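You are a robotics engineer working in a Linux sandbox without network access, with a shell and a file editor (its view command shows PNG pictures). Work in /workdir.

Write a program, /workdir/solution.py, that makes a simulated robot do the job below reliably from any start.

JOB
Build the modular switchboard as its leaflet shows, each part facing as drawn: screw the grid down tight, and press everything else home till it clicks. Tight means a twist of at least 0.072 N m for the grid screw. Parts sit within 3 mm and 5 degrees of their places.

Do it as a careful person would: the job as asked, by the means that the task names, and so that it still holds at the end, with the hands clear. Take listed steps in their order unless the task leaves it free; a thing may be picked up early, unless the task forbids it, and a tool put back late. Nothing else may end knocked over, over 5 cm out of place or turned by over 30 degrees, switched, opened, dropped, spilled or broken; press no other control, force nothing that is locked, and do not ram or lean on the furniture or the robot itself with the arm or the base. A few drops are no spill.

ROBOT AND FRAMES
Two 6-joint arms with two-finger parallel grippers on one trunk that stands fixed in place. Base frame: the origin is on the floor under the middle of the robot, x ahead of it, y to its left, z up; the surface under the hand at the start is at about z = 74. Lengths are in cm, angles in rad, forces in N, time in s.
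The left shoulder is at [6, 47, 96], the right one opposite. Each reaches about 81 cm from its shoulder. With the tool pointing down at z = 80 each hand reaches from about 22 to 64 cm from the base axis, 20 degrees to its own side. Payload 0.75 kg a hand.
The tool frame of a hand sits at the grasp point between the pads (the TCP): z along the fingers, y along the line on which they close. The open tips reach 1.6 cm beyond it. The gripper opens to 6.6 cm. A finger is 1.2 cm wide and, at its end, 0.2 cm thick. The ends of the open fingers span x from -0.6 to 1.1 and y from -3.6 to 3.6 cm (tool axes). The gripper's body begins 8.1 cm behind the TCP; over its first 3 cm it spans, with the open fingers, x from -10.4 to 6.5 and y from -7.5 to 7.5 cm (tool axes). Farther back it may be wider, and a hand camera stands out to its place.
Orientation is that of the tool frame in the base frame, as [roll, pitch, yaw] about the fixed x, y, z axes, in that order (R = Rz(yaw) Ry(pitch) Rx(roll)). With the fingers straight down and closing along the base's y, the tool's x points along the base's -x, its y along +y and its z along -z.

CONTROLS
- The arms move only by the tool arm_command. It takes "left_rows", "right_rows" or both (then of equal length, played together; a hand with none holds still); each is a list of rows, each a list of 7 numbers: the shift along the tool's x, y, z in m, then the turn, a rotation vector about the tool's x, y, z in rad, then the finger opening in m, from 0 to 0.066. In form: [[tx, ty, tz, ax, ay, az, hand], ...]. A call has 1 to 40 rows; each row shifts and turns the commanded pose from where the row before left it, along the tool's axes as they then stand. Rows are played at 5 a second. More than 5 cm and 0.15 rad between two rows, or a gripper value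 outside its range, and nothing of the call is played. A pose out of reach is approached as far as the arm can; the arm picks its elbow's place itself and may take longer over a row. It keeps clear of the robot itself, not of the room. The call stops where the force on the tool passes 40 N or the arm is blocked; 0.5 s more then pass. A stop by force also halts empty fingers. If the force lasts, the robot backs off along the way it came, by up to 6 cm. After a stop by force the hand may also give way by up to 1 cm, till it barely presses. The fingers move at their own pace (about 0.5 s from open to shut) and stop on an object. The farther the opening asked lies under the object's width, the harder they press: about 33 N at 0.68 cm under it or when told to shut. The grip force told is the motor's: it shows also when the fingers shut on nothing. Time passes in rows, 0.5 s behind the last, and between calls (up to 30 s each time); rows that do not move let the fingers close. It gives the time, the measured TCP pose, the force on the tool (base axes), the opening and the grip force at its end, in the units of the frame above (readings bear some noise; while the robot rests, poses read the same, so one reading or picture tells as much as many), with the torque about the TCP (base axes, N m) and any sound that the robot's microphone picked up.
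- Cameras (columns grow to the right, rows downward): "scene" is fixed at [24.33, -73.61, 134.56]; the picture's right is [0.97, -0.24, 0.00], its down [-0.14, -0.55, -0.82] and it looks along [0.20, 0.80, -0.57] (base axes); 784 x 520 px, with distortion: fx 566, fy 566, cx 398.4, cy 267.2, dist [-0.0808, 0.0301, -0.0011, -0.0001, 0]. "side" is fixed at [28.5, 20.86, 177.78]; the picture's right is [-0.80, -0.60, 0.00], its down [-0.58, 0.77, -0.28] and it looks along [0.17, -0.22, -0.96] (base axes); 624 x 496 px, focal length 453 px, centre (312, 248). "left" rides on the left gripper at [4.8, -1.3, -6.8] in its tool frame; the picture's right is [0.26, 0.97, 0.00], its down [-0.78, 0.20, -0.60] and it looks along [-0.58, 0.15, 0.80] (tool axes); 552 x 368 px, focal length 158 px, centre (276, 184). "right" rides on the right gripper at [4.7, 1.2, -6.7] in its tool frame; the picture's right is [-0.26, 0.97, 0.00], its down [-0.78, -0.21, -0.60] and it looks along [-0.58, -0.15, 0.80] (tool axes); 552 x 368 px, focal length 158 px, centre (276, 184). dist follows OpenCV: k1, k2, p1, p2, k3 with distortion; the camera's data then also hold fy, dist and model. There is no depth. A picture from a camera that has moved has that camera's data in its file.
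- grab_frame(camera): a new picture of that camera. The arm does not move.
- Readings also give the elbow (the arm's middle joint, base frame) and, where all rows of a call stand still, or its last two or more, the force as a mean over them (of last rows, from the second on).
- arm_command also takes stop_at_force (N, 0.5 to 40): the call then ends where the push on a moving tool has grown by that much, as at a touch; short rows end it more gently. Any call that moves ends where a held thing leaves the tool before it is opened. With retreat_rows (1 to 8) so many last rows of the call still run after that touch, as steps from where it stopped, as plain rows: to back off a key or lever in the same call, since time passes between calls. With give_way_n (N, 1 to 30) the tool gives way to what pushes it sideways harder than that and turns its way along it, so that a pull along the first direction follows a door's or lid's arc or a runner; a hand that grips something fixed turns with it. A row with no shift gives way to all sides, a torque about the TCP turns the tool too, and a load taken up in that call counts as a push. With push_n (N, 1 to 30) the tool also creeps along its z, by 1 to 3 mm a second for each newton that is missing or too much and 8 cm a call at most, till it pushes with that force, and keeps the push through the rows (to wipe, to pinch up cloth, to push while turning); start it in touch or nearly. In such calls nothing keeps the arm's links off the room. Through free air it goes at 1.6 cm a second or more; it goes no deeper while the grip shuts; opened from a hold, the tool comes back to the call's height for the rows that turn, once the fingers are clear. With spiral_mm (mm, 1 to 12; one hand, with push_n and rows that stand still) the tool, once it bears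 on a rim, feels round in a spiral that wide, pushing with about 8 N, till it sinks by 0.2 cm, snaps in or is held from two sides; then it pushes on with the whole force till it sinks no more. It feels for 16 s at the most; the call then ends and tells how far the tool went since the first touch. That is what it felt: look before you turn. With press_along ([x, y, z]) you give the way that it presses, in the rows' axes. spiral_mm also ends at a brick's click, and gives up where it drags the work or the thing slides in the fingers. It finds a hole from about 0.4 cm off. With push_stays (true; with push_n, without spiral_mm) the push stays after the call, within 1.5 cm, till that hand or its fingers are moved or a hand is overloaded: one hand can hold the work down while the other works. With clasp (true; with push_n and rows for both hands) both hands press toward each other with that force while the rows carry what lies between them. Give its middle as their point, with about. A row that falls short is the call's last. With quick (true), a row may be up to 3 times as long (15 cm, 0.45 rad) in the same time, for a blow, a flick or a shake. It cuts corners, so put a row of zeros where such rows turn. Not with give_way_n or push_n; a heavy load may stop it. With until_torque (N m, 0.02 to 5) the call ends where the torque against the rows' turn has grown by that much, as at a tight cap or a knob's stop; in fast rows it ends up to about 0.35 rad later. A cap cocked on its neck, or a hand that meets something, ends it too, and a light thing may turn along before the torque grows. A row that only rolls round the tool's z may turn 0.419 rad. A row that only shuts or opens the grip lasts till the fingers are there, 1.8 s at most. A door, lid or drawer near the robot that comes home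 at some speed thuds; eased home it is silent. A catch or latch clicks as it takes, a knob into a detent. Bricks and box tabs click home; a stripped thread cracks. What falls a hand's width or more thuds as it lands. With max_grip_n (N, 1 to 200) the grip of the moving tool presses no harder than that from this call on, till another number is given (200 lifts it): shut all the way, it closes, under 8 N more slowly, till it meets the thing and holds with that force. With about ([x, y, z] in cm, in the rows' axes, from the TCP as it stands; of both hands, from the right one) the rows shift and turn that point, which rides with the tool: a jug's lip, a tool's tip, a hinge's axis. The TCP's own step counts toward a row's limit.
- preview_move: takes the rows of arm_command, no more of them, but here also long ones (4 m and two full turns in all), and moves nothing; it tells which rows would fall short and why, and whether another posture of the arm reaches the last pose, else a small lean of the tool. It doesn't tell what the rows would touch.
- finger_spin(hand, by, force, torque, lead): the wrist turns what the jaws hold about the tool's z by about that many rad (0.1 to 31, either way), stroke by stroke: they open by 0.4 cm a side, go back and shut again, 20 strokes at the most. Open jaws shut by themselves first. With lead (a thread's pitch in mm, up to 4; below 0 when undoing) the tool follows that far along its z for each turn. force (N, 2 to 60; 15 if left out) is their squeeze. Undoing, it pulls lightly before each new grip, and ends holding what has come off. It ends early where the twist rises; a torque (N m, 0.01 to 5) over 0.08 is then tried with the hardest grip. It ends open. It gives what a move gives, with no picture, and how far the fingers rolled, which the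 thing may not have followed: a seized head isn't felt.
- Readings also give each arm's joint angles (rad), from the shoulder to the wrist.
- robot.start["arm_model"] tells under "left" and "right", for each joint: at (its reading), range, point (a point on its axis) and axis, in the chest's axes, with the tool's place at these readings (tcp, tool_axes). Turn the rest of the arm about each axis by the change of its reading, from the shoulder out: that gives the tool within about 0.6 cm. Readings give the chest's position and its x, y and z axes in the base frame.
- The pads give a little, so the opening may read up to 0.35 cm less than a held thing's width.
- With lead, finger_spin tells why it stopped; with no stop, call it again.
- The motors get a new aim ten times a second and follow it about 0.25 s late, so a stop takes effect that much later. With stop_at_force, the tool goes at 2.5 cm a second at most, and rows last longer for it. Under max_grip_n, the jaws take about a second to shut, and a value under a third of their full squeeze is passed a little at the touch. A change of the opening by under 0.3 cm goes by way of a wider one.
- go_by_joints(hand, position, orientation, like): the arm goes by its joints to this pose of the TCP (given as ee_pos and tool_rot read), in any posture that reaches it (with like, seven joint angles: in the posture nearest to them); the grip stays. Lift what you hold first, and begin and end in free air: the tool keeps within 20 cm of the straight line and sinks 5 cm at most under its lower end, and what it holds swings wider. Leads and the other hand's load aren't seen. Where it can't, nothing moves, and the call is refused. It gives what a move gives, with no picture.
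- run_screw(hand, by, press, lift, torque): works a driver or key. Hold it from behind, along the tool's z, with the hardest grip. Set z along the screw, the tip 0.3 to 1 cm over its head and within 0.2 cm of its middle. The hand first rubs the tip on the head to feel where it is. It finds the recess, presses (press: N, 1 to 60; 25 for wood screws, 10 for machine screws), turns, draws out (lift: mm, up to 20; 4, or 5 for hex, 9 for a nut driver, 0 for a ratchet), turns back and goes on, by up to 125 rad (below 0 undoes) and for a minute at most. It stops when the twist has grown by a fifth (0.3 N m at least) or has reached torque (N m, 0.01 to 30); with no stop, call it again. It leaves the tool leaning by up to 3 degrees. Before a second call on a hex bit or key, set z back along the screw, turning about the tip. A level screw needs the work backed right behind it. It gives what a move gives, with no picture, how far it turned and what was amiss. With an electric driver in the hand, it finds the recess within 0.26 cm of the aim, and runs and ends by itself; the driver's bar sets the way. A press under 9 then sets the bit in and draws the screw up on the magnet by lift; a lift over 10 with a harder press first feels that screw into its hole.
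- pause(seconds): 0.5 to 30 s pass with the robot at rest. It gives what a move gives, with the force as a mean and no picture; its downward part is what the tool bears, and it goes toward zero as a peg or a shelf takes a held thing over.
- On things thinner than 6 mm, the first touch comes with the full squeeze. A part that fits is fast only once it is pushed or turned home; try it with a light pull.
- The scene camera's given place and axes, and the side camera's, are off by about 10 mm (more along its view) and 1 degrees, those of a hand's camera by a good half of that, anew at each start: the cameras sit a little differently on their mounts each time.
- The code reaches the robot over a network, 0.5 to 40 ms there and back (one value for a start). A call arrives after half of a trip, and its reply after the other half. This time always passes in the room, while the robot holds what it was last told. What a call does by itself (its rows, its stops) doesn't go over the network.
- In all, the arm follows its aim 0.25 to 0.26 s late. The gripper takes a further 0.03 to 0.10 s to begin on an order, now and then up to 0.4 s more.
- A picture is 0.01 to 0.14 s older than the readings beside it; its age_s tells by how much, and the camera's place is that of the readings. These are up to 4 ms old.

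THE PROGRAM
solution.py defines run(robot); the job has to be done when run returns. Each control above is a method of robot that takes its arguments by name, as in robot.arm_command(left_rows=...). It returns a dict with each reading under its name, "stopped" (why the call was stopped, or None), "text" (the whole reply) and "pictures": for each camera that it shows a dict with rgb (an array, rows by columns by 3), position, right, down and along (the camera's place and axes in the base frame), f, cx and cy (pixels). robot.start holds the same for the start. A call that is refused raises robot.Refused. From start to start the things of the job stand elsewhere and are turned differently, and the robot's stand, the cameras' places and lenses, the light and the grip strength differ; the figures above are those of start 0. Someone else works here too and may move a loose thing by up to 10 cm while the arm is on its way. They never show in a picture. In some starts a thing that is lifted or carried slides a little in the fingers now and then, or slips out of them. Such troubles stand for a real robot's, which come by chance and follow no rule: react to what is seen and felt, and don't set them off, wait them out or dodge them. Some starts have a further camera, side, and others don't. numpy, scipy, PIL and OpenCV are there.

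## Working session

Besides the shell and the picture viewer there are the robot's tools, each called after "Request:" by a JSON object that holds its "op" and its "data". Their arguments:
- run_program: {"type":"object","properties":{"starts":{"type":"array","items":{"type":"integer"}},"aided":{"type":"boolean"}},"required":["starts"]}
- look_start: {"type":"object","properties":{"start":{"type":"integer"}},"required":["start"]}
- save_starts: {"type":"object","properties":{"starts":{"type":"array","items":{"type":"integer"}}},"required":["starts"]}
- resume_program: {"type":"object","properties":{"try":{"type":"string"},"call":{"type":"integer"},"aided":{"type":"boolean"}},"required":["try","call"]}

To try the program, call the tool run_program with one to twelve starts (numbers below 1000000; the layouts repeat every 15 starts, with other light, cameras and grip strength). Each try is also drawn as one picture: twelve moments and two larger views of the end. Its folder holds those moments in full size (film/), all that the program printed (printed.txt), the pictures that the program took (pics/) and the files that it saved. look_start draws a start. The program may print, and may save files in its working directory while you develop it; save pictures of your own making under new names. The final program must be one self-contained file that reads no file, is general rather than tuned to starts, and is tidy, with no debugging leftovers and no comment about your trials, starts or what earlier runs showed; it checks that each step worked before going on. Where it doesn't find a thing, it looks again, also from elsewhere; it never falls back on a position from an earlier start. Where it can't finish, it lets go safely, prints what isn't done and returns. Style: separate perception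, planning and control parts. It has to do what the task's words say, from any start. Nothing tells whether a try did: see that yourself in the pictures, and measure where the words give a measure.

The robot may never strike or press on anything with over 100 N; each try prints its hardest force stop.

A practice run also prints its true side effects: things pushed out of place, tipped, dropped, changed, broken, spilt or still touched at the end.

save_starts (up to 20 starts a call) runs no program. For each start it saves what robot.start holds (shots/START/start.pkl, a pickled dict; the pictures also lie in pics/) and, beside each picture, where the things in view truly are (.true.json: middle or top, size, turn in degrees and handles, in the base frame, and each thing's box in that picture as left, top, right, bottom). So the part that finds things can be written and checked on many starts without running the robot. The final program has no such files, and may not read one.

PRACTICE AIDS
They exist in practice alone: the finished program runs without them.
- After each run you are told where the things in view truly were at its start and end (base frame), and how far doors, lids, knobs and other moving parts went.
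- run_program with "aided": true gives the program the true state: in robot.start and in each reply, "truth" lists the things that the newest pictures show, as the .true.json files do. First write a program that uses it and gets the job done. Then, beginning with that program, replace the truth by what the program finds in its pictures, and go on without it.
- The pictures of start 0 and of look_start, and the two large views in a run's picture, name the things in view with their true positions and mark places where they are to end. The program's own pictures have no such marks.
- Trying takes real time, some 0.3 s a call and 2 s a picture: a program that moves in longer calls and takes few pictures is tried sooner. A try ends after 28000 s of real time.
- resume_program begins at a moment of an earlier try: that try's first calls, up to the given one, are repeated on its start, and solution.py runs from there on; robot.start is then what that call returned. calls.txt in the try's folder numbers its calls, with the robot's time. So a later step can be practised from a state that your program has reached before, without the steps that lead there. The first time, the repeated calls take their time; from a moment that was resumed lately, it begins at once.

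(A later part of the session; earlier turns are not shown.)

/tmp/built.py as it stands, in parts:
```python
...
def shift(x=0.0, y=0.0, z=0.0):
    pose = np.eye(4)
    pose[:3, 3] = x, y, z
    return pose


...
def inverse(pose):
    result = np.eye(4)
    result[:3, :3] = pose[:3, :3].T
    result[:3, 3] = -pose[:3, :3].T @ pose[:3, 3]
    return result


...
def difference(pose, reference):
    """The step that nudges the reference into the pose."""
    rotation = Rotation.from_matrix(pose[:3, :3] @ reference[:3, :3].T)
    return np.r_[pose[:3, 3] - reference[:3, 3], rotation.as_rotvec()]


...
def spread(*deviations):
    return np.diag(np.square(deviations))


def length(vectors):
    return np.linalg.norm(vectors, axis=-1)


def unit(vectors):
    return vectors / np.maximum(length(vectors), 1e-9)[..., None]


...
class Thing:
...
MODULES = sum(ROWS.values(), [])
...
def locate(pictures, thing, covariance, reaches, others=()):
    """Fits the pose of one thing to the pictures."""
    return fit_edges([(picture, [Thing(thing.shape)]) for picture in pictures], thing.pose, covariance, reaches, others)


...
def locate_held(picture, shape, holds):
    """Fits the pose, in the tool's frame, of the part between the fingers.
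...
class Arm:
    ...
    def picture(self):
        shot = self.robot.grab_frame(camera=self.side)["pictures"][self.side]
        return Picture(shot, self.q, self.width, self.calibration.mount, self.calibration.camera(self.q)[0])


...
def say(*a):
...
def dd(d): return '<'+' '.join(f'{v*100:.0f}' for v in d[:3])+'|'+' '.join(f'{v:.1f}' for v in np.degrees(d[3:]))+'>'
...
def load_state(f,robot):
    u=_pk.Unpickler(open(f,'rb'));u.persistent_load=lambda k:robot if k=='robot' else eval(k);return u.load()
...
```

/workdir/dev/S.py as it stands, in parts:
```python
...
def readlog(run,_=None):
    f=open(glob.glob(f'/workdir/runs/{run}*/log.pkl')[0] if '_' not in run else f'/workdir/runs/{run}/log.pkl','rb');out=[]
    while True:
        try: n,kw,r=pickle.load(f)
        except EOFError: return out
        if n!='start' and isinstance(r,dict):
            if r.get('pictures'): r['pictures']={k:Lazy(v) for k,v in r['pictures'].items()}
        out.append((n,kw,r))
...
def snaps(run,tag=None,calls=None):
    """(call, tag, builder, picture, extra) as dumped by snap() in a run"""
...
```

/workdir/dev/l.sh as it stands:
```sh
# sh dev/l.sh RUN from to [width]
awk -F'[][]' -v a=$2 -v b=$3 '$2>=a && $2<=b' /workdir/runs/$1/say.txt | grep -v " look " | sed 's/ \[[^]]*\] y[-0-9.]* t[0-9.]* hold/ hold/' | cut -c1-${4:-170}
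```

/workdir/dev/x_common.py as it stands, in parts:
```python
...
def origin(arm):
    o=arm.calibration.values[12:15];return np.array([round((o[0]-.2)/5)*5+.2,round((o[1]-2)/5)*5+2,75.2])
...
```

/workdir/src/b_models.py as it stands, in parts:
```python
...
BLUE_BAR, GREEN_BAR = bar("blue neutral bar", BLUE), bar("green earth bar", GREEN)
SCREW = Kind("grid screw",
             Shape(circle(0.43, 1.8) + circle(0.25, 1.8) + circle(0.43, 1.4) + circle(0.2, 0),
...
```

```bash
cd /workdir && cat > dev/snaps.sh <<'E'
for d in /workdir/runs/$1_*; do echo "$(basename $d): $(awk '/SEAT/{if(s!="")printf "%s:%s ",s,(t==""?"-":t); s=$3; t=""} /heard:/{n=split($0,w,/[ ,]+/); for(i=1;i<=n;i++){if(w[i]=="snap")t=t"S"; if(w[i]=="pop")t=t"p"; if(w[i]=="thud")t=t"t"; if(w[i]=="crack")t=t"C"}} END{printf "%s:%s",s,t}' $d/say.txt)"; done
E
sh dev/snaps.sh 067; python3 -m dev.m '' 067 2>&1 | grep -E " (20|21) " | cut -c1-230
```

```text
067_start75: 0:- 1:S 2:S 3:- 4:- 5:- 6:- 7:- 8:- 9:- 10:S 11:S 12:S 13:S 14:S 15:S 16:S 17:S 18:S 19:S 20:
067_start77: 0:- 1:S 2:S 3:- 4:- 5:- 6:- 7:- 8:- 9:- 10:S 11:S 12:S 13:S 14:S 15:S 16:S 17:S 18:S 19:S 20:S 21:pSS
067_start78: 0:- 1:S 2:S 3:- 4:- 5:- 6:- 7:- 8:- 9:- 10:S 11:S 12:S 13:S 14:S 15:S 16:S 17:S 18:S 19:S 20:tS 21:SpS
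067_start79: 0:- 1:S 2:S 3:- 4:- 5:- 6:- 7:- 8:- 9:- 10:S 11:S 12:S 13:S 14:S 15:S 16:S 17:S 18:S 19:S 20:S 21:pSS
067_start81: 0:- 1:S 2:S 3:- 4:- 5:
067_start82: 0:- 1:S 2:S 3:- 4:- 5:- 6:- 7:- 8:- 9:- 10:S 11:S 12:S 13:S 14:S 15:S 16:S 17:S 18:S 19:S 20:S 21:pSS
067_start83: 0:- 1:S 2:S 3:- 4:- 5:- 6:- 7:- 8:- 9:- 10:S 11:S 12:S 13:S 14:S 15:S 16:S 17:S 18:S 19:
067_start85: 0:- 1:S 2:S 3:- 4:- 5:- 6:- 7:- 8:- 9:- 10:S 11:S 12:pSS 13:S 14:S 15:S 16:S 17:S 18:S 19:S 20:S 21:pSS
067_start86: 0:- 1:S 2:S 3:- 4:- 5:- 6:- 7:- 8:- 9:- 10:S 11:S 12:S 13:S 14:S 15:S 16:S 17:S 18:S 19:S 20:S 21:SpS
067_start87: 0:- 1:S 2:S 3:- 4:- 5:- 6:- 7:- 8:- 9:- 10:S 11:S 12:SpS 13:SpS 14:S 15:S 16:S 17:S 18:S 19:S 20:SpS 21:pSS
067_start88: 0:- 1:S 2:S 3:- 4:- 5:- 6:- 7:- 8:- 9:- 10:S 11:S 12:
067_start89: 0:- 1:S 2:S 3:- 4:- 5:- 6:- 7:- 8:- 9:- 10:S 11:S 12:S 13:S 14:S 15:S 16:S 17:S 18:S 19:S 20:S 21:pSS
75 [1932] 20 cover (l10 y-90 t36) lo88 lo115
77 [1596] 20 cover (l5 y90 t0) lo64 of<61|0.9,-2.4> of<13|-0.1,0.3> of<14|-0.1,0.3> *snap pr2 of<-3|0.0,0.4>
77 [1647] 21 regulator (r2 y60 t18) lo73 lo70 *pop pu2 of<5|0.0,0.2> *snap pr-8 *snap pr-7 of<-10|0.9,-0.1>
78 [1395] 20 cover (l7 y-90 t12) *thud stopped F:stopped_on_its_way (l7 y-90 t12) lo70 of<16|-0.6,0.7> of<15|-0.5,0.8> *snap pr15 of<12|-0.4,0.7>
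78 [1477] 21 regulator (r2 y60 t18) lo78 lo2 *snap, pop pu-18 *snap pr4 of<-4|-0.1,-0.0>
79 [1282] 20 cover (l5 y90 t0) lo90 lo114 lo63 of<11|-0.3,0.8> of<11|-0.3,0.8> *snap pr0 of<2|-0.1,0.6>
79 [1332] 21 regulator (r2 y60 t18) lo78 lo45 *pop, snap pu-15 *snap of<-8|-0.1,-0.1>
82 [1444] 20 cover (l5 y-90 t0) lo70 of<18|-0.2,0.9> of<18|-0.2,1.0> *snap pr3 of<-2|-0.1,0.7>
82 [1492] 21 regulator (r7 y60 t42) lo87 lo84 pu84 pu86 lo158 lo81 lo82 pu83 pu86 lo132 lo84 *pop lo39 *snap pu6 *snap pr-3 of<-3|-0.3,-0.3>
85 [1726] 20 cover (l8 y-90 t12) lo68 of<71|2.8,-0.3> of<13|-0.1,0.2> of<14|0.0,0.4> *snap pr1 of<6|-0.1,0.6>
85 [1774] 21 regulator (r1 y60 t6) lo79 lo38 *pop, snap pu-16 *snap pr13 of<-6|-0.1,-0.1>
86 [1651] 20 cover (l5 y90 t0) lo59 of<15|0.0,0.9> of<14|0.0,0.9> *snap pr-0 of<3|0.1,0.7>
86 [1698] 21 regulator (l5 y0 t30) lo78 lo28 *snap, pop pu-13 *snap pr0 of<-9|-0.3,-0.4>
87 [1557] 20 cover (l5 y90 t0) lo55 of<17|0.1,0.2> of<16|0.3,-0.9> *snap, pop pr1 of<2|0.4,0.5> pr4 of<3|0.4,0.5> pr2 pr1 pr6 pr-10 pr-13 pr2 pr4 pr-14 pr-13 pr-1 pr-9 *snap pr-11 of<9|0.2,0.4>
87 [1713] 21 regulator (r4 y60 t30) lo70 lo71 pu60 *pop pu63 of<3|0.0,0.0> *snap pr0 *snap pr-4 of<-7|0.3,-0.3>
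89 [1508] 20 cover (l8 y-90 t12) lo73 of<19|-0.1,0.3> of<17|-0.1,0.5> *snap pr9 of<13|-0.1,0.4>
89 [1555] 21 regulator (r2 y60 t18) lo69 lo69 *pop pu33 of<6|0.2,0.2> *snap pr-4 *snap pr2 of<-5|-0.2,0.1>
```

```bash
cd /workdir && cat runs/*/say.txt | grep -o "heard: [a-z, ]*" | sort | uniq -c | sort -rn | head -20; cat > /tmp/a.py <<'E'
from dev.S import *
LG=readlog('067_start85')
for i,(n,kw,r) in enumerate(LG):
    if i>1770 and isinstance(r,dict) and r.get('heard'): print(i,n,[l for l in r['text'].splitlines() if 'heard' in l or 'sound' in l])
E
python3 - < /tmp/a.py; sh dev/l.sh 067_start85 1774 1811 150 | grep -v -E "confirm|align"
```

```text
    387 heard: snap
     22 heard: pop
     11 heard: thud
      6 heard: snap, pop
      5 heard: snap stopped in row 
      3 heard: pop, snap
      2 heard: thud stopped in row 
      1 heard: snap, snap
      1 heard: snap, pop, pop, pop, pop
      1 heard: snap, pop, pop
      1 heard: snap, pop stopped in row 
      1 heard: pop, pop, pop
1772 arm_command ['heard: snap']
1795 arm_command ['heard: pop, snap']
1804 arm_command ['heard: snap']
[1774] offset [(108, 119), (93, 128), (93, 130)] <1 2 6|-0.1 0.6 0.4>
[1774] SEAT 21 fit the regulator knob call 1773 t 2327.4
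[1774] PLAN regulator knob [13.46 -13.98 -0.05] y0.0 t0.2 right 0.76 True tool [13.56 -13.8 2.06] y60.0 t6.2 [3.47 -4.32 8.21] y59.8 t6.0
[1782] at <2 -5 3|-0.1 0.1 -0.1> [-7.5 -4.2 1.5]
[1785] held 53 66 <-25 -0 -4|0.1 -0.3 -0.0> w 2.58
[1793] lower 0.67 <1 1 79|-0.1 0.3 -0.0> [-1.1 -0.8 2.9]
[1794] lower 0.15 <11 8 38|0.2 -0.2 -0.0> [2.2 2.6 2.1]
[1795] ! w 2.58 heard: pop, snap
[1795] push <1 -2 -16|-0.0 -0.1 0.0> [1.4 2.6 0.1]
[1804] ! w 3.49 heard: snap
[1804] press 8 <3 1 13|0.3 -0.0 -0.1> [-4.3 -5.3 4. ]
[1806] offset [(46, 52), (47, 64), (28, 64)] <-4 0 -6|-0.1 -0.1 -0.0>
[1810] END clock 2376.5 real 3260.04 cpu 251.99 MB 227
```

View /workdir/runs/067_start85/film.png

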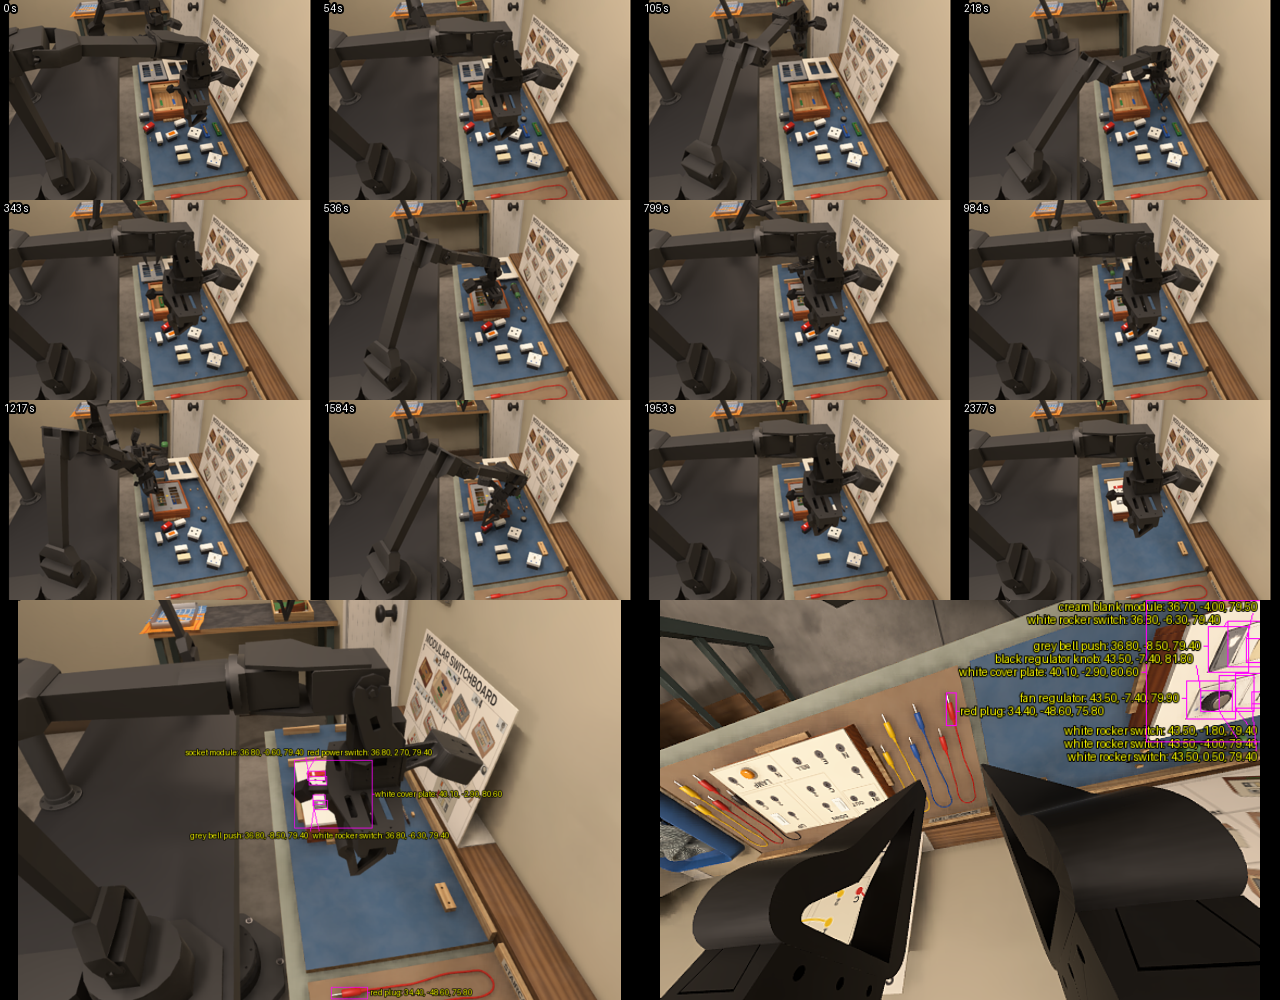

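```bash
cd /workdir && cat > /tmp/a.py <<'E'
import re,glob,numpy as np
for f in sorted(glob.glob('runs/06[47]_*/say.txt')):
    kind='';touched=False
    for l in open(f):
        if ' PLAN ' in l: kind=l.split('PLAN ')[1].split(' [')[0];touched=False;t=l.split()[-1]
        if ' lower ' in l: touched=True
        if ' align ' in l and not any(k in kind for k in('screw','grid','cover','bar','knob')):
            v=np.array(list(map(float,re.findall(r'-?[\d.]+',l[l.rindex('<'):]))))
            if abs(v[:3]).max()>14 or abs(v[4])>2: print(f[5:16],l.split()[0],kind[:8],t,'T' if touched else '-',l[l.index('hold'):].strip())
E
python3 - < /tmp/a.py | awk '{c[$1]++; if(c[$1]<=9) print}' | cut -c1-110 | head -70
```

```text
064_start60 [1240] amber in t42.0 - hold 60 77 <25 -4 -18|0.2 3.1 -1.0> -0.11
064_start60 [1247] amber in t42.0 T hold 59 77 <-14 1 10|0.2 -2.1 0.4> -0.14
064_start60 [1343] amber in t24.0 - hold 54 76 <18 -8 -32|0.0 0.6 -0.9> -0.19
064_start60 [1356] amber in t24.0 - hold 59 69 <14 -8 -18|0.4 1.0 -1.0> -0.23
064_start60 [1379] amber in t24.0 T hold 51 72 <-10 -5 -16|0.3 -2.2 -0.4> -0.37
064_start60 [1384] amber in t24.0 T hold 56 76 <-1 8 27|-0.2 1.3 1.0> -0.13
064_start60 [1436] white ro t30.0 - hold 65 75 <11 -0 -2|0.4 2.4 0.2> 0.11
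064_start60 [1619] white ro t42.0 - hold 58 68 <16 0 -7|0.4 3.2 0.4> -0.28
064_start60 [1622] white ro t42.0 - hold 65 67 <-23 -0 5|0.2 -5.0 0.3> -0.39
064_start61 [974] white ro t6.0 - hold 61 68 <-16 -0 4|0.1 -2.4 -0.1> -0.01
064_start61 [1266] grey bel t0.0 - hold 74 81 <12 0 1|-0.1 2.6 -0.1> 0.01
064_start63 [1127] amber in t42.0 T hold 64 70 <59 -4 9|0.3 11.2 -0.5> 0.33
064_start63 [1719] amber in t6.0 - hold 62 63 <-11 2 -3|-0.4 -2.1 -0.1> -0.08
064_start63 [1726] amber in t6.0 T hold 58 61 <-18 -2 -14|0.0 -3.9 -0.2> -0.21
064_start63 [1950] amber in t6.0 T hold 57 60 <-11 0 -4|-0.1 -2.2 -0.1> -0.11
064_start68 [1227] white ro t48.0 - hold 56 68 <26 2 -28|0.2 3.5 0.1> 0.08
064_start68 [1231] white ro t48.0 - hold 77 92 <41 -1 -12|-0.1 12.3 -0.1> 0.39
064_start68 [1390] white ro t48.0 T hold 64 70 <5 -0 -20|0.1 2.1 0.0> -0.22
064_start68 [1528] white ro t30.0 T hold 56 68 <11 -4 -32|0.6 2.5 -0.4> -0.43
064_start68 [1533] white ro t30.0 T hold 61 68 <8 -2 -7|0.1 4.2 -0.2> -0.41
064_start68 [1617] white ro t30.0 T hold 59 74 <-25 3 9|-0.3 -4.4 0.4> -0.11
064_start68 [1698] white ro t30.0 - hold 61 74 <14 1 -14|-0.1 4.0 -0.2> -0.02
064_start68 [1710] white ro t30.0 T hold 61 67 <52 -3 -48|0.5 13.5 0.0> -0.03
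064_start68 [1729] white ro t30.0 T hold 63 70 <-2 -1 -35|0.2 0.2 -0.1> -0.27
067_start75 [1465] white ro t42.0 - hold 64 68 <26 -2 -10|0.5 5.0 0.1> 0.04
067_start75 [1467] white ro t42.0 - hold 82 92 <45 3 -26|-0.2 10.1 0.2> 0.22
067_start75 [1471] white ro t42.0 - hold 77 93 <9 1 -15|0.2 0.1 0.1> 0.21
067_start75 [1557] white ro t42.0 - hold 59 68 <31 -0 -17|0.4 6.1 0.3> 0.35
067_start75 [1605] white ro t42.0 - hold 63 68 <31 0 -12|0.2 5.7 0.4> 0.2
067_start75 [1607] white ro t42.0 - hold 81 93 <44 3 -25|-0.2 10.5 0.1> 0.4
067_start75 [1880] white ro t18.0 - hold 65 74 <17 -0 -6|0.1 3.6 0.0> 0.02
067_start75 [1885] white ro t18.0 - hold 68 73 <-16 0 10|0.0 -3.2 0.1> 0.06
067_start75 [1916] grey bel t12.0 - hold 72 74 <18 4 31|-0.8 2.2 0.2> 0.34
067_start83 [1471] amber in t36.0 - hold 62 75 <26 -5 -12|0.3 3.9 -1.0> 0.28
067_start83 [1574] amber in t36.0 T hold 70 76 <-29 0 15|0.4 -4.3 0.6> 0.21
067_start85 [1138] white ro t12.0 - hold 74 80 <27 8 -11|-1.2 5.0 -0.6> -0.05
067_start85 [1145] white ro t12.0 T hold 69 82 <19 -3 -20|0.1 2.1 -0.3> -0.17
067_start85 [1184] white ro t12.0 T hold 63 83 <19 -1 -15|0.1 2.8 -0.3> -0.22
067_start85 [1337] white ro t12.0 T hold 63 83 <20 3 -21|-0.7 2.3 -0.2> -0.27
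067_start85 [1342] white ro t12.0 T hold 72 82 <-20 -1 27|0.3 -1.9 0.1> -0.1
067_start85 [1383] white ro t12.0 T hold 68 79 <-15 7 28|-1.0 -0.6 0.1> 0.03
067_start87 [1357] red powe t36.0 - hold 61 66 <10 0 7|-0.2 2.5 -0.1> 0.2
067_start87 [1362] red powe t36.0 - hold 55 65 <-13 -1 -4|0.0 -3.2 -0.4> 0.08
067_start87 [1489] white ro t24.0 - hold 62 66 <11 1 25|-0.1 0.1 0.2> 0.24
```

```bash
cd /workdir && cat > /tmp/a.py <<'E'
from dev.ed import sub
sub('c','''    return best, (hold if best is still and shape.radius < 3 else best.pose)
''','''    return best, (hold if best is still and shape.radius < 3 else best.pose)


def locate_slid(picture, shape, hold):
    """Like locate_held, for a part that has at most slid downwards; that keeps a black foot apart from a dark slot."""
    tool, down = picture.tool, unit(picture.tool[:3, 1] * picture.tool[2, 1] - Z)
    covariance = spread(0.02, 0.02, 0.02, 0.003, 0.003, 0.003) + np.pad(0.06 ** 2 * np.outer(down, down), (0, 3))
    fits = [locate([picture], Thing(shape, shift(*slide * down) @ tool @ hold), covariance, (3, 2))
            for slide in np.arange(0, 1, 0.15)]
    fits = [replace(fit, pose=inverse(tool) @ fit.pose) for fit in fits]
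    best = max(fits, key=lambda fit: fit.score + 0.04 * (fit is fits[0]))
    return best, (hold if best is fits[0] else best.pose)
''')
E
python3 - < /tmp/a.py; cat > /tmp/a.py <<'E'
from dev.S import *
import dev.S as S;S._SAY[0]=''
rows=[]
for run in ('064_start63','064_start68','067_start75','067_start83','067_start85','067_start87','067_start88'):
    ref=None;n=0
    for i,t,J,p,x in snaps(run):
        L=J.arm.load
        if L is None: ref=None
        if t!='hold' or L.kind not in MODULES: continue
        if ref is None: f,_=locate_held(p,L.shape,J.arm.holds);ref=f.pose;s0=f.share;continue
        n+=1
        g,ref2=locate_slid(p,L.shape,ref);d=difference(g.pose,ref)
        rows.append((g.share,s0,*d))
        if g.share<.72 or length(d[:3])>.12:
            f,_=locate_held(p,L.shape,[ref]);print(run,i,L.kind.name[:6],f'{s0:.2f} {g.share:.2f} {g.score:.2f}',dd(d),f'| {f.share:.2f} {f.score:.2f}',dd(difference(f.pose,ref)))
        ref=ref2
r=np.array(rows);print(len(r),np.percentile(r[:,0],[2,5,10,25,50]),np.percentile(abs(r[:,2:5]),[50,90],axis=0))
E
time python3 - < /tmp/a.py | awk '{c[$1]++; if(c[$1]<=14) print}'
```

```text
064_start63 1127 amber  0.86 0.68 0.47 <0 -1 0|-0.0 0.0 0.0> | 0.89 0.60 <61 -6 7|0.7 11.2 -0.5>
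064_start63 1601 amber  0.98 0.70 0.46 <0 -0 1|-0.0 -0.0 0.0> | 0.95 0.70 <-21 2 -4|-0.5 -3.6 0.0>
064_start63 1613 amber  0.98 0.57 0.40 <-1 -0 -1|-0.0 0.0 -0.0> | 0.95 0.66 <-28 -2 -11|0.0 -5.0 -0.1>
064_start63 1618 amber  0.98 0.63 0.40 <-1 -0 -1|-0.0 0.0 -0.0> | 0.93 0.65 <-29 1 -9|-0.3 -5.0 -0.2>
064_start63 1623 amber  0.98 0.70 0.44 <-1 -0 -3|-0.0 0.0 -0.0> | 0.95 0.67 <-28 -0 -14|-0.2 -5.1 0.0>
064_start63 1632 amber  0.98 0.62 0.44 <1 1 2|0.0 -0.1 -0.0> | 0.94 0.68 <-28 -2 -21|0.2 -5.0 -0.2>
064_start63 1637 amber  0.98 0.62 0.42 <1 0 1|0.0 -0.1 -0.0> | 0.97 0.69 <-29 -4 -22|0.4 -5.1 0.1>
064_start63 1642 amber  0.98 0.65 0.43 <1 0 2|0.0 -0.1 0.0> | 0.97 0.70 <-30 -1 -19|-0.0 -5.2 0.2>
064_start63 1651 amber  0.98 0.59 0.43 <1 1 1|0.0 -0.1 -0.0> | 0.95 0.70 <-31 -2 -26|0.0 -5.6 0.2>
064_start63 1656 amber  0.98 0.62 0.42 <1 0 1|0.0 -0.0 0.0> | 0.95 0.67 <-31 -4 -27|0.4 -5.5 0.1>
064_start63 1661 amber  0.98 0.60 0.41 <1 0 1|0.0 -0.0 0.0> | 0.95 0.69 <-31 -3 -26|0.3 -5.5 0.1>
064_start63 1673 amber  0.98 0.70 0.40 <1 -0 1|-0.0 -0.0 0.0> | 0.97 0.70 <-34 -0 -32|-0.1 -6.1 0.1>
064_start63 1726 amber  0.95 0.65 0.39 <0 -1 1|-0.0 0.0 -0.0> | 0.98 0.63 <-40 -2 -18|-0.0 -7.9 -0.4>
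064_start63 1731 amber  0.95 0.71 0.43 <1 -0 1|-0.0 -0.0 -0.0> | 0.95 0.68 <-55 0 -18|-0.2 -10.2 -0.2>
064_start68 1227 white  0.97 0.64 0.50 <-1 1 -1|0.0 0.0 -0.0> | 0.85 0.61 <32 -2 -15|0.5 7.2 -0.1>
064_start68 1231 white  0.97 0.69 0.51 <-1 0 -1|0.0 0.0 0.0> | 0.73 0.54 <4 0 -5|-0.0 0.9 0.1>
064_start68 1359 white  0.96 0.66 0.48 <-0 0 -0|0.0 0.0 -0.0> | 0.88 0.60 <5 2 -11|-0.2 1.6 -0.1>
064_start68 1364 white  0.96 0.60 0.44 <-2 0 -1|0.0 -0.0 -0.0> | 0.87 0.58 <5 2 -14|-0.1 1.8 -0.2>
064_start68 1371 white  0.96 0.49 0.35 <-7 0 -5|0.0 0.0 0.0> | 0.88 0.59 <16 2 -34|0.1 4.7 0.5>
064_start68 1376 white  0.96 0.39 0.28 <-1 0 -1|0.0 0.0 -0.0> | 0.90 0.63 <11 1 -31|-0.1 3.8 -0.4>
064_start68 1381 white  0.96 0.39 0.28 <1 0 1|0.0 -0.0 -0.0> | 0.87 0.62 <13 1 -38|-0.2 4.4 -0.3>
064_start68 1390 white  0.96 0.39 0.24 <4 0 3|0.0 -0.0 -0.0> | 0.90 0.64 <20 0 -63|0.2 6.7 -0.1>
064_start68 1395 white  0.96 0.34 0.22 <4 0 3|0.0 -0.0 -0.0> | 0.90 0.62 <20 -0 -64|0.1 6.7 -0.3>
064_start68 1400 white  0.96 0.36 0.22 <4 0 2|0.0 -0.0 -0.0> | 0.89 0.62 <20 -1 -65|0.1 6.8 -0.3>
064_start68 1409 white  0.96 0.43 0.27 <68 -0 47|-0.0 -0.0 0.0> | 0.90 0.64 <22 1 -78|0.2 7.8 -0.0>
064_start68 1414 white  0.96 0.39 0.26 <-1 -0 -1|-0.0 0.0 0.0> | 0.58 0.39 <20 -0 -47|-0.0 1.0 0.1>
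064_start68 1419 white  0.96 0.40 0.26 <-2 0 -1|0.0 0.0 0.0> | 0.54 0.38 <20 1 -46|0.0 1.1 0.2>
064_start68 1431 white  0.96 0.34 0.24 <-6 0 -4|0.0 0.0 -0.0> | 0.51 0.39 <33 0 -70|-0.1 3.4 0.0>
067_start75 1403 white  1.00 0.67 0.45 <-1 0 -1|0.0 0.0 -0.0> | 0.79 0.56 <47 -0 -20|0.2 8.6 0.1>
067_start75 1475 white  1.00 0.63 0.44 <-2 0 -2|0.0 0.0 -0.0> | 0.91 0.63 <94 2 -61|0.1 18.9 0.3>
067_start75 1480 white  1.00 0.63 0.43 <-2 0 -2|0.0 0.0 -0.0> | 0.92 0.63 <82 2 -54|0.3 14.9 0.3>
067_start75 1487 white  1.00 0.63 0.45 <-3 1 -2|0.0 -0.0 -0.0> | 0.67 0.49 <-8 1 1|-0.0 -0.8 0.1>
067_start75 1492 white  1.00 0.70 0.43 <-2 1 -2|0.0 0.0 -0.0> | 0.88 0.59 <34 -0 -19|0.3 6.4 0.3>
067_start75 1497 white  1.00 0.66 0.44 <-2 1 -2|0.0 0.0 -0.0> | 0.90 0.62 <97 3 -64|0.0 19.6 0.2>
067_start75 1500 white  1.00 0.60 0.40 <-2 0 -1|0.0 0.0 -0.0> | 0.61 0.41 <-0 -1 -2|0.2 0.2 -0.3>
067_start75 1508 white  1.00 0.48 0.30 <29 -1 19|-0.0 -0.0 0.0> | 0.89 0.59 <65 3 -73|-0.0 13.6 0.2>
067_start75 1512 white  1.00 0.19 0.14 <-1 -1 1|-0.0 0.0 0.0> | 0.78 0.60 <75 5 -122|-0.3 23.0 0.3>
067_start75 1534 white  0.99 0.85 0.52 <4 0 41|0.0 0.1 -0.0> | 0.94 0.57 <8 -0 44|0.1 1.3 0.3>
067_start75 1618 white  0.84 0.60 0.39 <-1 -0 -0|0.0 0.0 -0.0> | 0.72 0.55 <22 -3 14|0.5 2.2 -0.1>
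067_start75 1688 white  0.87 0.69 0.51 <0 0 0|-0.0 0.0 0.0> | 0.78 0.52 <2 0 -0|-0.0 0.2 0.1>
067_start75 1725 fan re 0.78 0.69 0.48 <0 0 0|0.0 0.0 -0.0> | 0.75 0.49 <-11 1 4|0.1 -1.2 0.2>
067_start75 1916 grey b 0.84 0.73 0.43 <10 0 42|-0.0 -0.0 0.0> | 0.97 0.51 <22 4 35|-0.6 2.9 0.3>
067_start83 2065 socket 0.81 0.69 0.45 <0 -0 -0|-0.0 0.0 0.0> | 0.75 0.46 <2 2 -2|-0.4 0.4 0.0>
067_start83 2068 socket 0.81 0.65 0.43 <0 -0 -0|-0.0 0.0 -0.0> | 0.72 0.45 <3 4 -3|-1.0 1.4 -0.3>
067_start83 2069 socket 0.81 0.66 0.44 <0 -0 0|-0.0 0.0 -0.0> | 0.70 0.44 <2 3 -1|-0.7 1.2 -0.3>
067_start83 2083 socket 0.81 0.70 0.43 <0 0 0|0.0 0.0 0.0> | 0.72 0.44 <2 3 -3|-0.1 0.3 0.1>
067_start85 1366 white  1.00 0.67 0.40 <0 0 1|0.0 0.0 -0.0> | 0.84 0.49 <13 1 -2|-0.1 2.3 -0.1>
067_start85 1371 white  1.00 0.61 0.41 <1 -0 2|0.0 0.0 -0.0> | 0.86 0.50 <14 -0 -3|-0.0 2.4 -0.1>
067_start85 1376 white  1.00 0.69 0.41 <1 -0 2|0.0 0.0 -0.0> | 0.88 0.50 <13 -1 -2|0.1 2.1 -0.1>
067_start85 1383 white  1.00 0.69 0.41 <1 -0 2|0.0 0.0 -0.0> | 0.89 0.48 <11 -1 -2|0.2 1.9 -0.1>
067_start85 1388 white  1.00 0.71 0.41 <0 0 0|0.0 0.0 -0.0> | 0.82 0.49 <13 0 -4|-0.0 2.1 -0.1>
067_start85 1401 white  1.00 0.44 0.24 <2 -0 3|-0.0 -0.0 0.0> | 0.68 0.41 <-25 0 25|-0.1 -3.2 -0.3>
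067_start87 1421 cream  0.99 0.87 0.54 <-0 -0 47|0.0 0.0 0.0> | 0.91 0.55 <-2 -0 53|0.2 0.5 -0.2>
067_start87 1489 white  0.96 0.94 0.58 <10 0 25|-0.0 0.0 0.0> | 0.94 0.58 <11 1 25|-0.1 0.1 0.2>
067_start87 1545 grey b 0.92 0.71 0.47 <0 0 2|0.0 -0.0 0.0> | 0.70 0.48 <-4 0 3|0.1 -0.8 0.1>
067_start88 1243 white  1.00 0.90 0.61 <15 0 46|0.0 0.0 0.0> | 0.89 0.66 <20 0 47|0.2 1.3 -0.0>
067_start88 1247 white  1.00 0.70 0.42 <0 -0 1|-0.0 0.0 0.0> | 0.84 0.49 <-32 1 12|0.0 -1.2 -0.1>
067_start88 1268 white  0.87 0.99 0.72 <-0 0 57|0.0 -0.0 -0.0> | 0.99 0.73 <-1 1 55|-0.0 -0.2 -0.0>
559 [0.3  0.39 0.59 0.73 0.83] [[0.01 0.   0.01]
 [0.02 0.01 0.03]]
real	1m49.726s
user	1m48.362s
sys	0m0.786s
```

```bash
cd /workdir && cat > /tmp/a.py <<'E'
from dev.S import *
import dev.S as S,re;S._SAY[0]=''
for f in sorted(glob.glob('runs/0[56]*/say.txt')):
    run=f.split('/')[1]
    L=[l for l in open(f) if 'identify grid screw' in l]
    M=[]
    for l in L:
        parts=re.findall(r"\((?:np.float32\()?([\d.]+)\)?, '\[([^\]]*)\] y([-\d.]+) t([\d.]+)'\)|\(([\d.]+), None\)",l)
        for k,p in enumerate(parts):
            if p[0] and float(p[0])>(0.5,0.72)[k]: M.append((int(l[1:l.index(']')]),k,float(p[0]),np.array(p[1].split(),float),float(p[3])))
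    if not M: continue
    LG=readlog(run);st=sorted(glob.glob(f'runs/{run}/state*.pkl'))
    try: J=load_state([s for s in st if 'state0' not in s][0],None);o=origin(J.arms[1])
    except Exception as e: continue
    for i,k,m,p,t in M:
        T=[t for j in range(i-8,i+1) if isinstance(LG[j][2],dict) for t in LG[j][2].get('truth') or [] if t['name']=='grid screw']
        d=min([length((np.array(x['centre'])-o-p)[:2]) for x in T],default=99)
        print(run,i,'rec' if k==0 else 'match',m,p,t,f'{d:.1f}')
E
python3 - < /tmp/a.py 2>&1 | tail -50
```

```text
064_start66 533 rec 0.62 [ 15.82 -28.8    0.45] 0.1 0.2
064_start66 671 rec 0.66 [ 15.77 -28.76   0.47] 0.1 0.1
064_start66 934 rec 0.56 [ 15.8  -28.66   0.49] 0.1 0.1
064_start66 988 rec 0.54 [ 3.59 14.87  3.84] 157.6 24.3
064_start66 988 match 0.76 [ 3.45 17.23  1.86] 70.0 26.7
064_start66 1063 rec 0.61 [ 15.78 -28.75   0.49] 0.1 0.1
064_start66 1162 rec 0.73 [  6.89 -17.69   3.66] 94.3 9.5
064_start67 667 rec 0.75 [-14.78  39.38  -0.08] 135.4 50.6
064_start67 760 rec 0.56 [10.15 20.29  3.11] 139.5 31.0
064_start67 810 rec 0.53 [-11.7  -42.22   0.  ] 120.8 23.7
064_start67 1128 rec 0.55 [ -3.82 -32.33   4.57] 147.3 13.5
064_start67 1195 match 0.73 [ 8.61 20.7   2.65] 80.6 31.0
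064_start67 1204 match 0.76 [ 6.58 20.93  4.52] 170.0 30.7
064_start70 529 rec 0.72 [-0.04  8.4   3.64] 0.0 0.2
064_start70 538 match 0.77 [ 4.83 15.23  1.92] 60.0 8.6
064_start70 571 rec 0.52 [ 3.23 16.9   2.06] 65.0 9.3
064_start70 589 rec 0.52 [ 3.02 16.81  2.97] 112.1 9.2
064_start70 695 rec 0.76 [-0.63  8.01  4.54] 91.5 0.6
064_start70 982 rec 0.64 [-0.56  7.44  4.92] 111.3 0.9
064_start70 1136 match 0.79 [ 7.38 33.62  1.36] 50.0 26.5
064_start70 1197 match 0.84 [ 4.21 15.7   1.33] 20.0 8.7
064_start71 601 rec 0.64 [0.02 8.89 3.63] 0.0 0.8
064_start71 637 match 0.76 [ 6.26 21.87  1.95] 60.0 15.0
064_start71 661 rec 0.64 [13.71  8.56  2.69] 168.4 14.4
064_start71 859 match 0.73 [10.13 21.77  2.15] 60.0 17.1
064_start71 871 match 0.73 [17.55 22.13  1.34] 70.0 22.7
064_start71 883 match 0.74 [13.1  31.91  2.68] 80.0 27.1
064_start71 962 match 0.8 [17.05 32.17  2.35] 70.0 29.5
064_start71 1021 match 0.74 [ 8.23 20.56  0.3 ] 60.0 14.9
064_start71 1209 rec 0.6 [18.25 20.86  1.85] 151.5 22.6
064_start71 1260 match 0.74 [13.1   8.87  2.14] 140.0 13.8
064_start72 426 rec 0.64 [-0.05 -8.52  3.66] 0.0 0.4
064_start72 1195 rec 0.52 [ 0.21 -9.37  8.77] 176.5 0.5
064_start72 1387 rec 0.62 [ 10.83 -31.99   3.13] 76.2 25.5
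067_start81 542 rec 0.75 [ 15.79 -28.73   0.48] 0.0 0.1
067_start81 577 rec 0.52 [10.1  19.86  3.69] 117.6 30.7
067_start81 577 match 0.82 [10.25 22.07  2.39] 80.0 32.8
067_start81 639 match 0.79 [12.75 22.03  1.64] 70.0 33.7
067_start81 794 match 0.78 [ 14.06 -18.39   1.65] 90.0 10.4
067_start81 893 rec 0.7 [ 15.78 -28.71   0.51] 0.0 0.1
067_start81 929 rec 0.66 [ -2.25 -18.18   1.84] 71.6 9.3
067_start81 1004 match 0.86 [17.65 -6.92 -0.53] 30.0 17.9
067_start81 1065 rec 0.58 [ -1.06 -15.05   1.66] 81.1 6.0
067_start81 1139 match 0.77 [10.25 22.03  2.14] 70.0 32.8
067_start81 1281 rec 0.62 [ -2.24 -19.31   1.29] 63.6 10.4
067_start81 1338 match 0.73 [ 6.65 21.17  1.4 ] 20.0 31.0
067_start88 550 rec 0.82 [-10.     9.05   0.16] 78.4 0.9
067_start88 550 match 0.77 [-9.83  9.15  0.61] 100.0 1.1
067_start88 601 rec 0.73 [-3.48 25.35  0.21] 79.6 0.9
067_start88 601 match 0.92 [-3.43 25.25  0.21] 80.6 1.0
```

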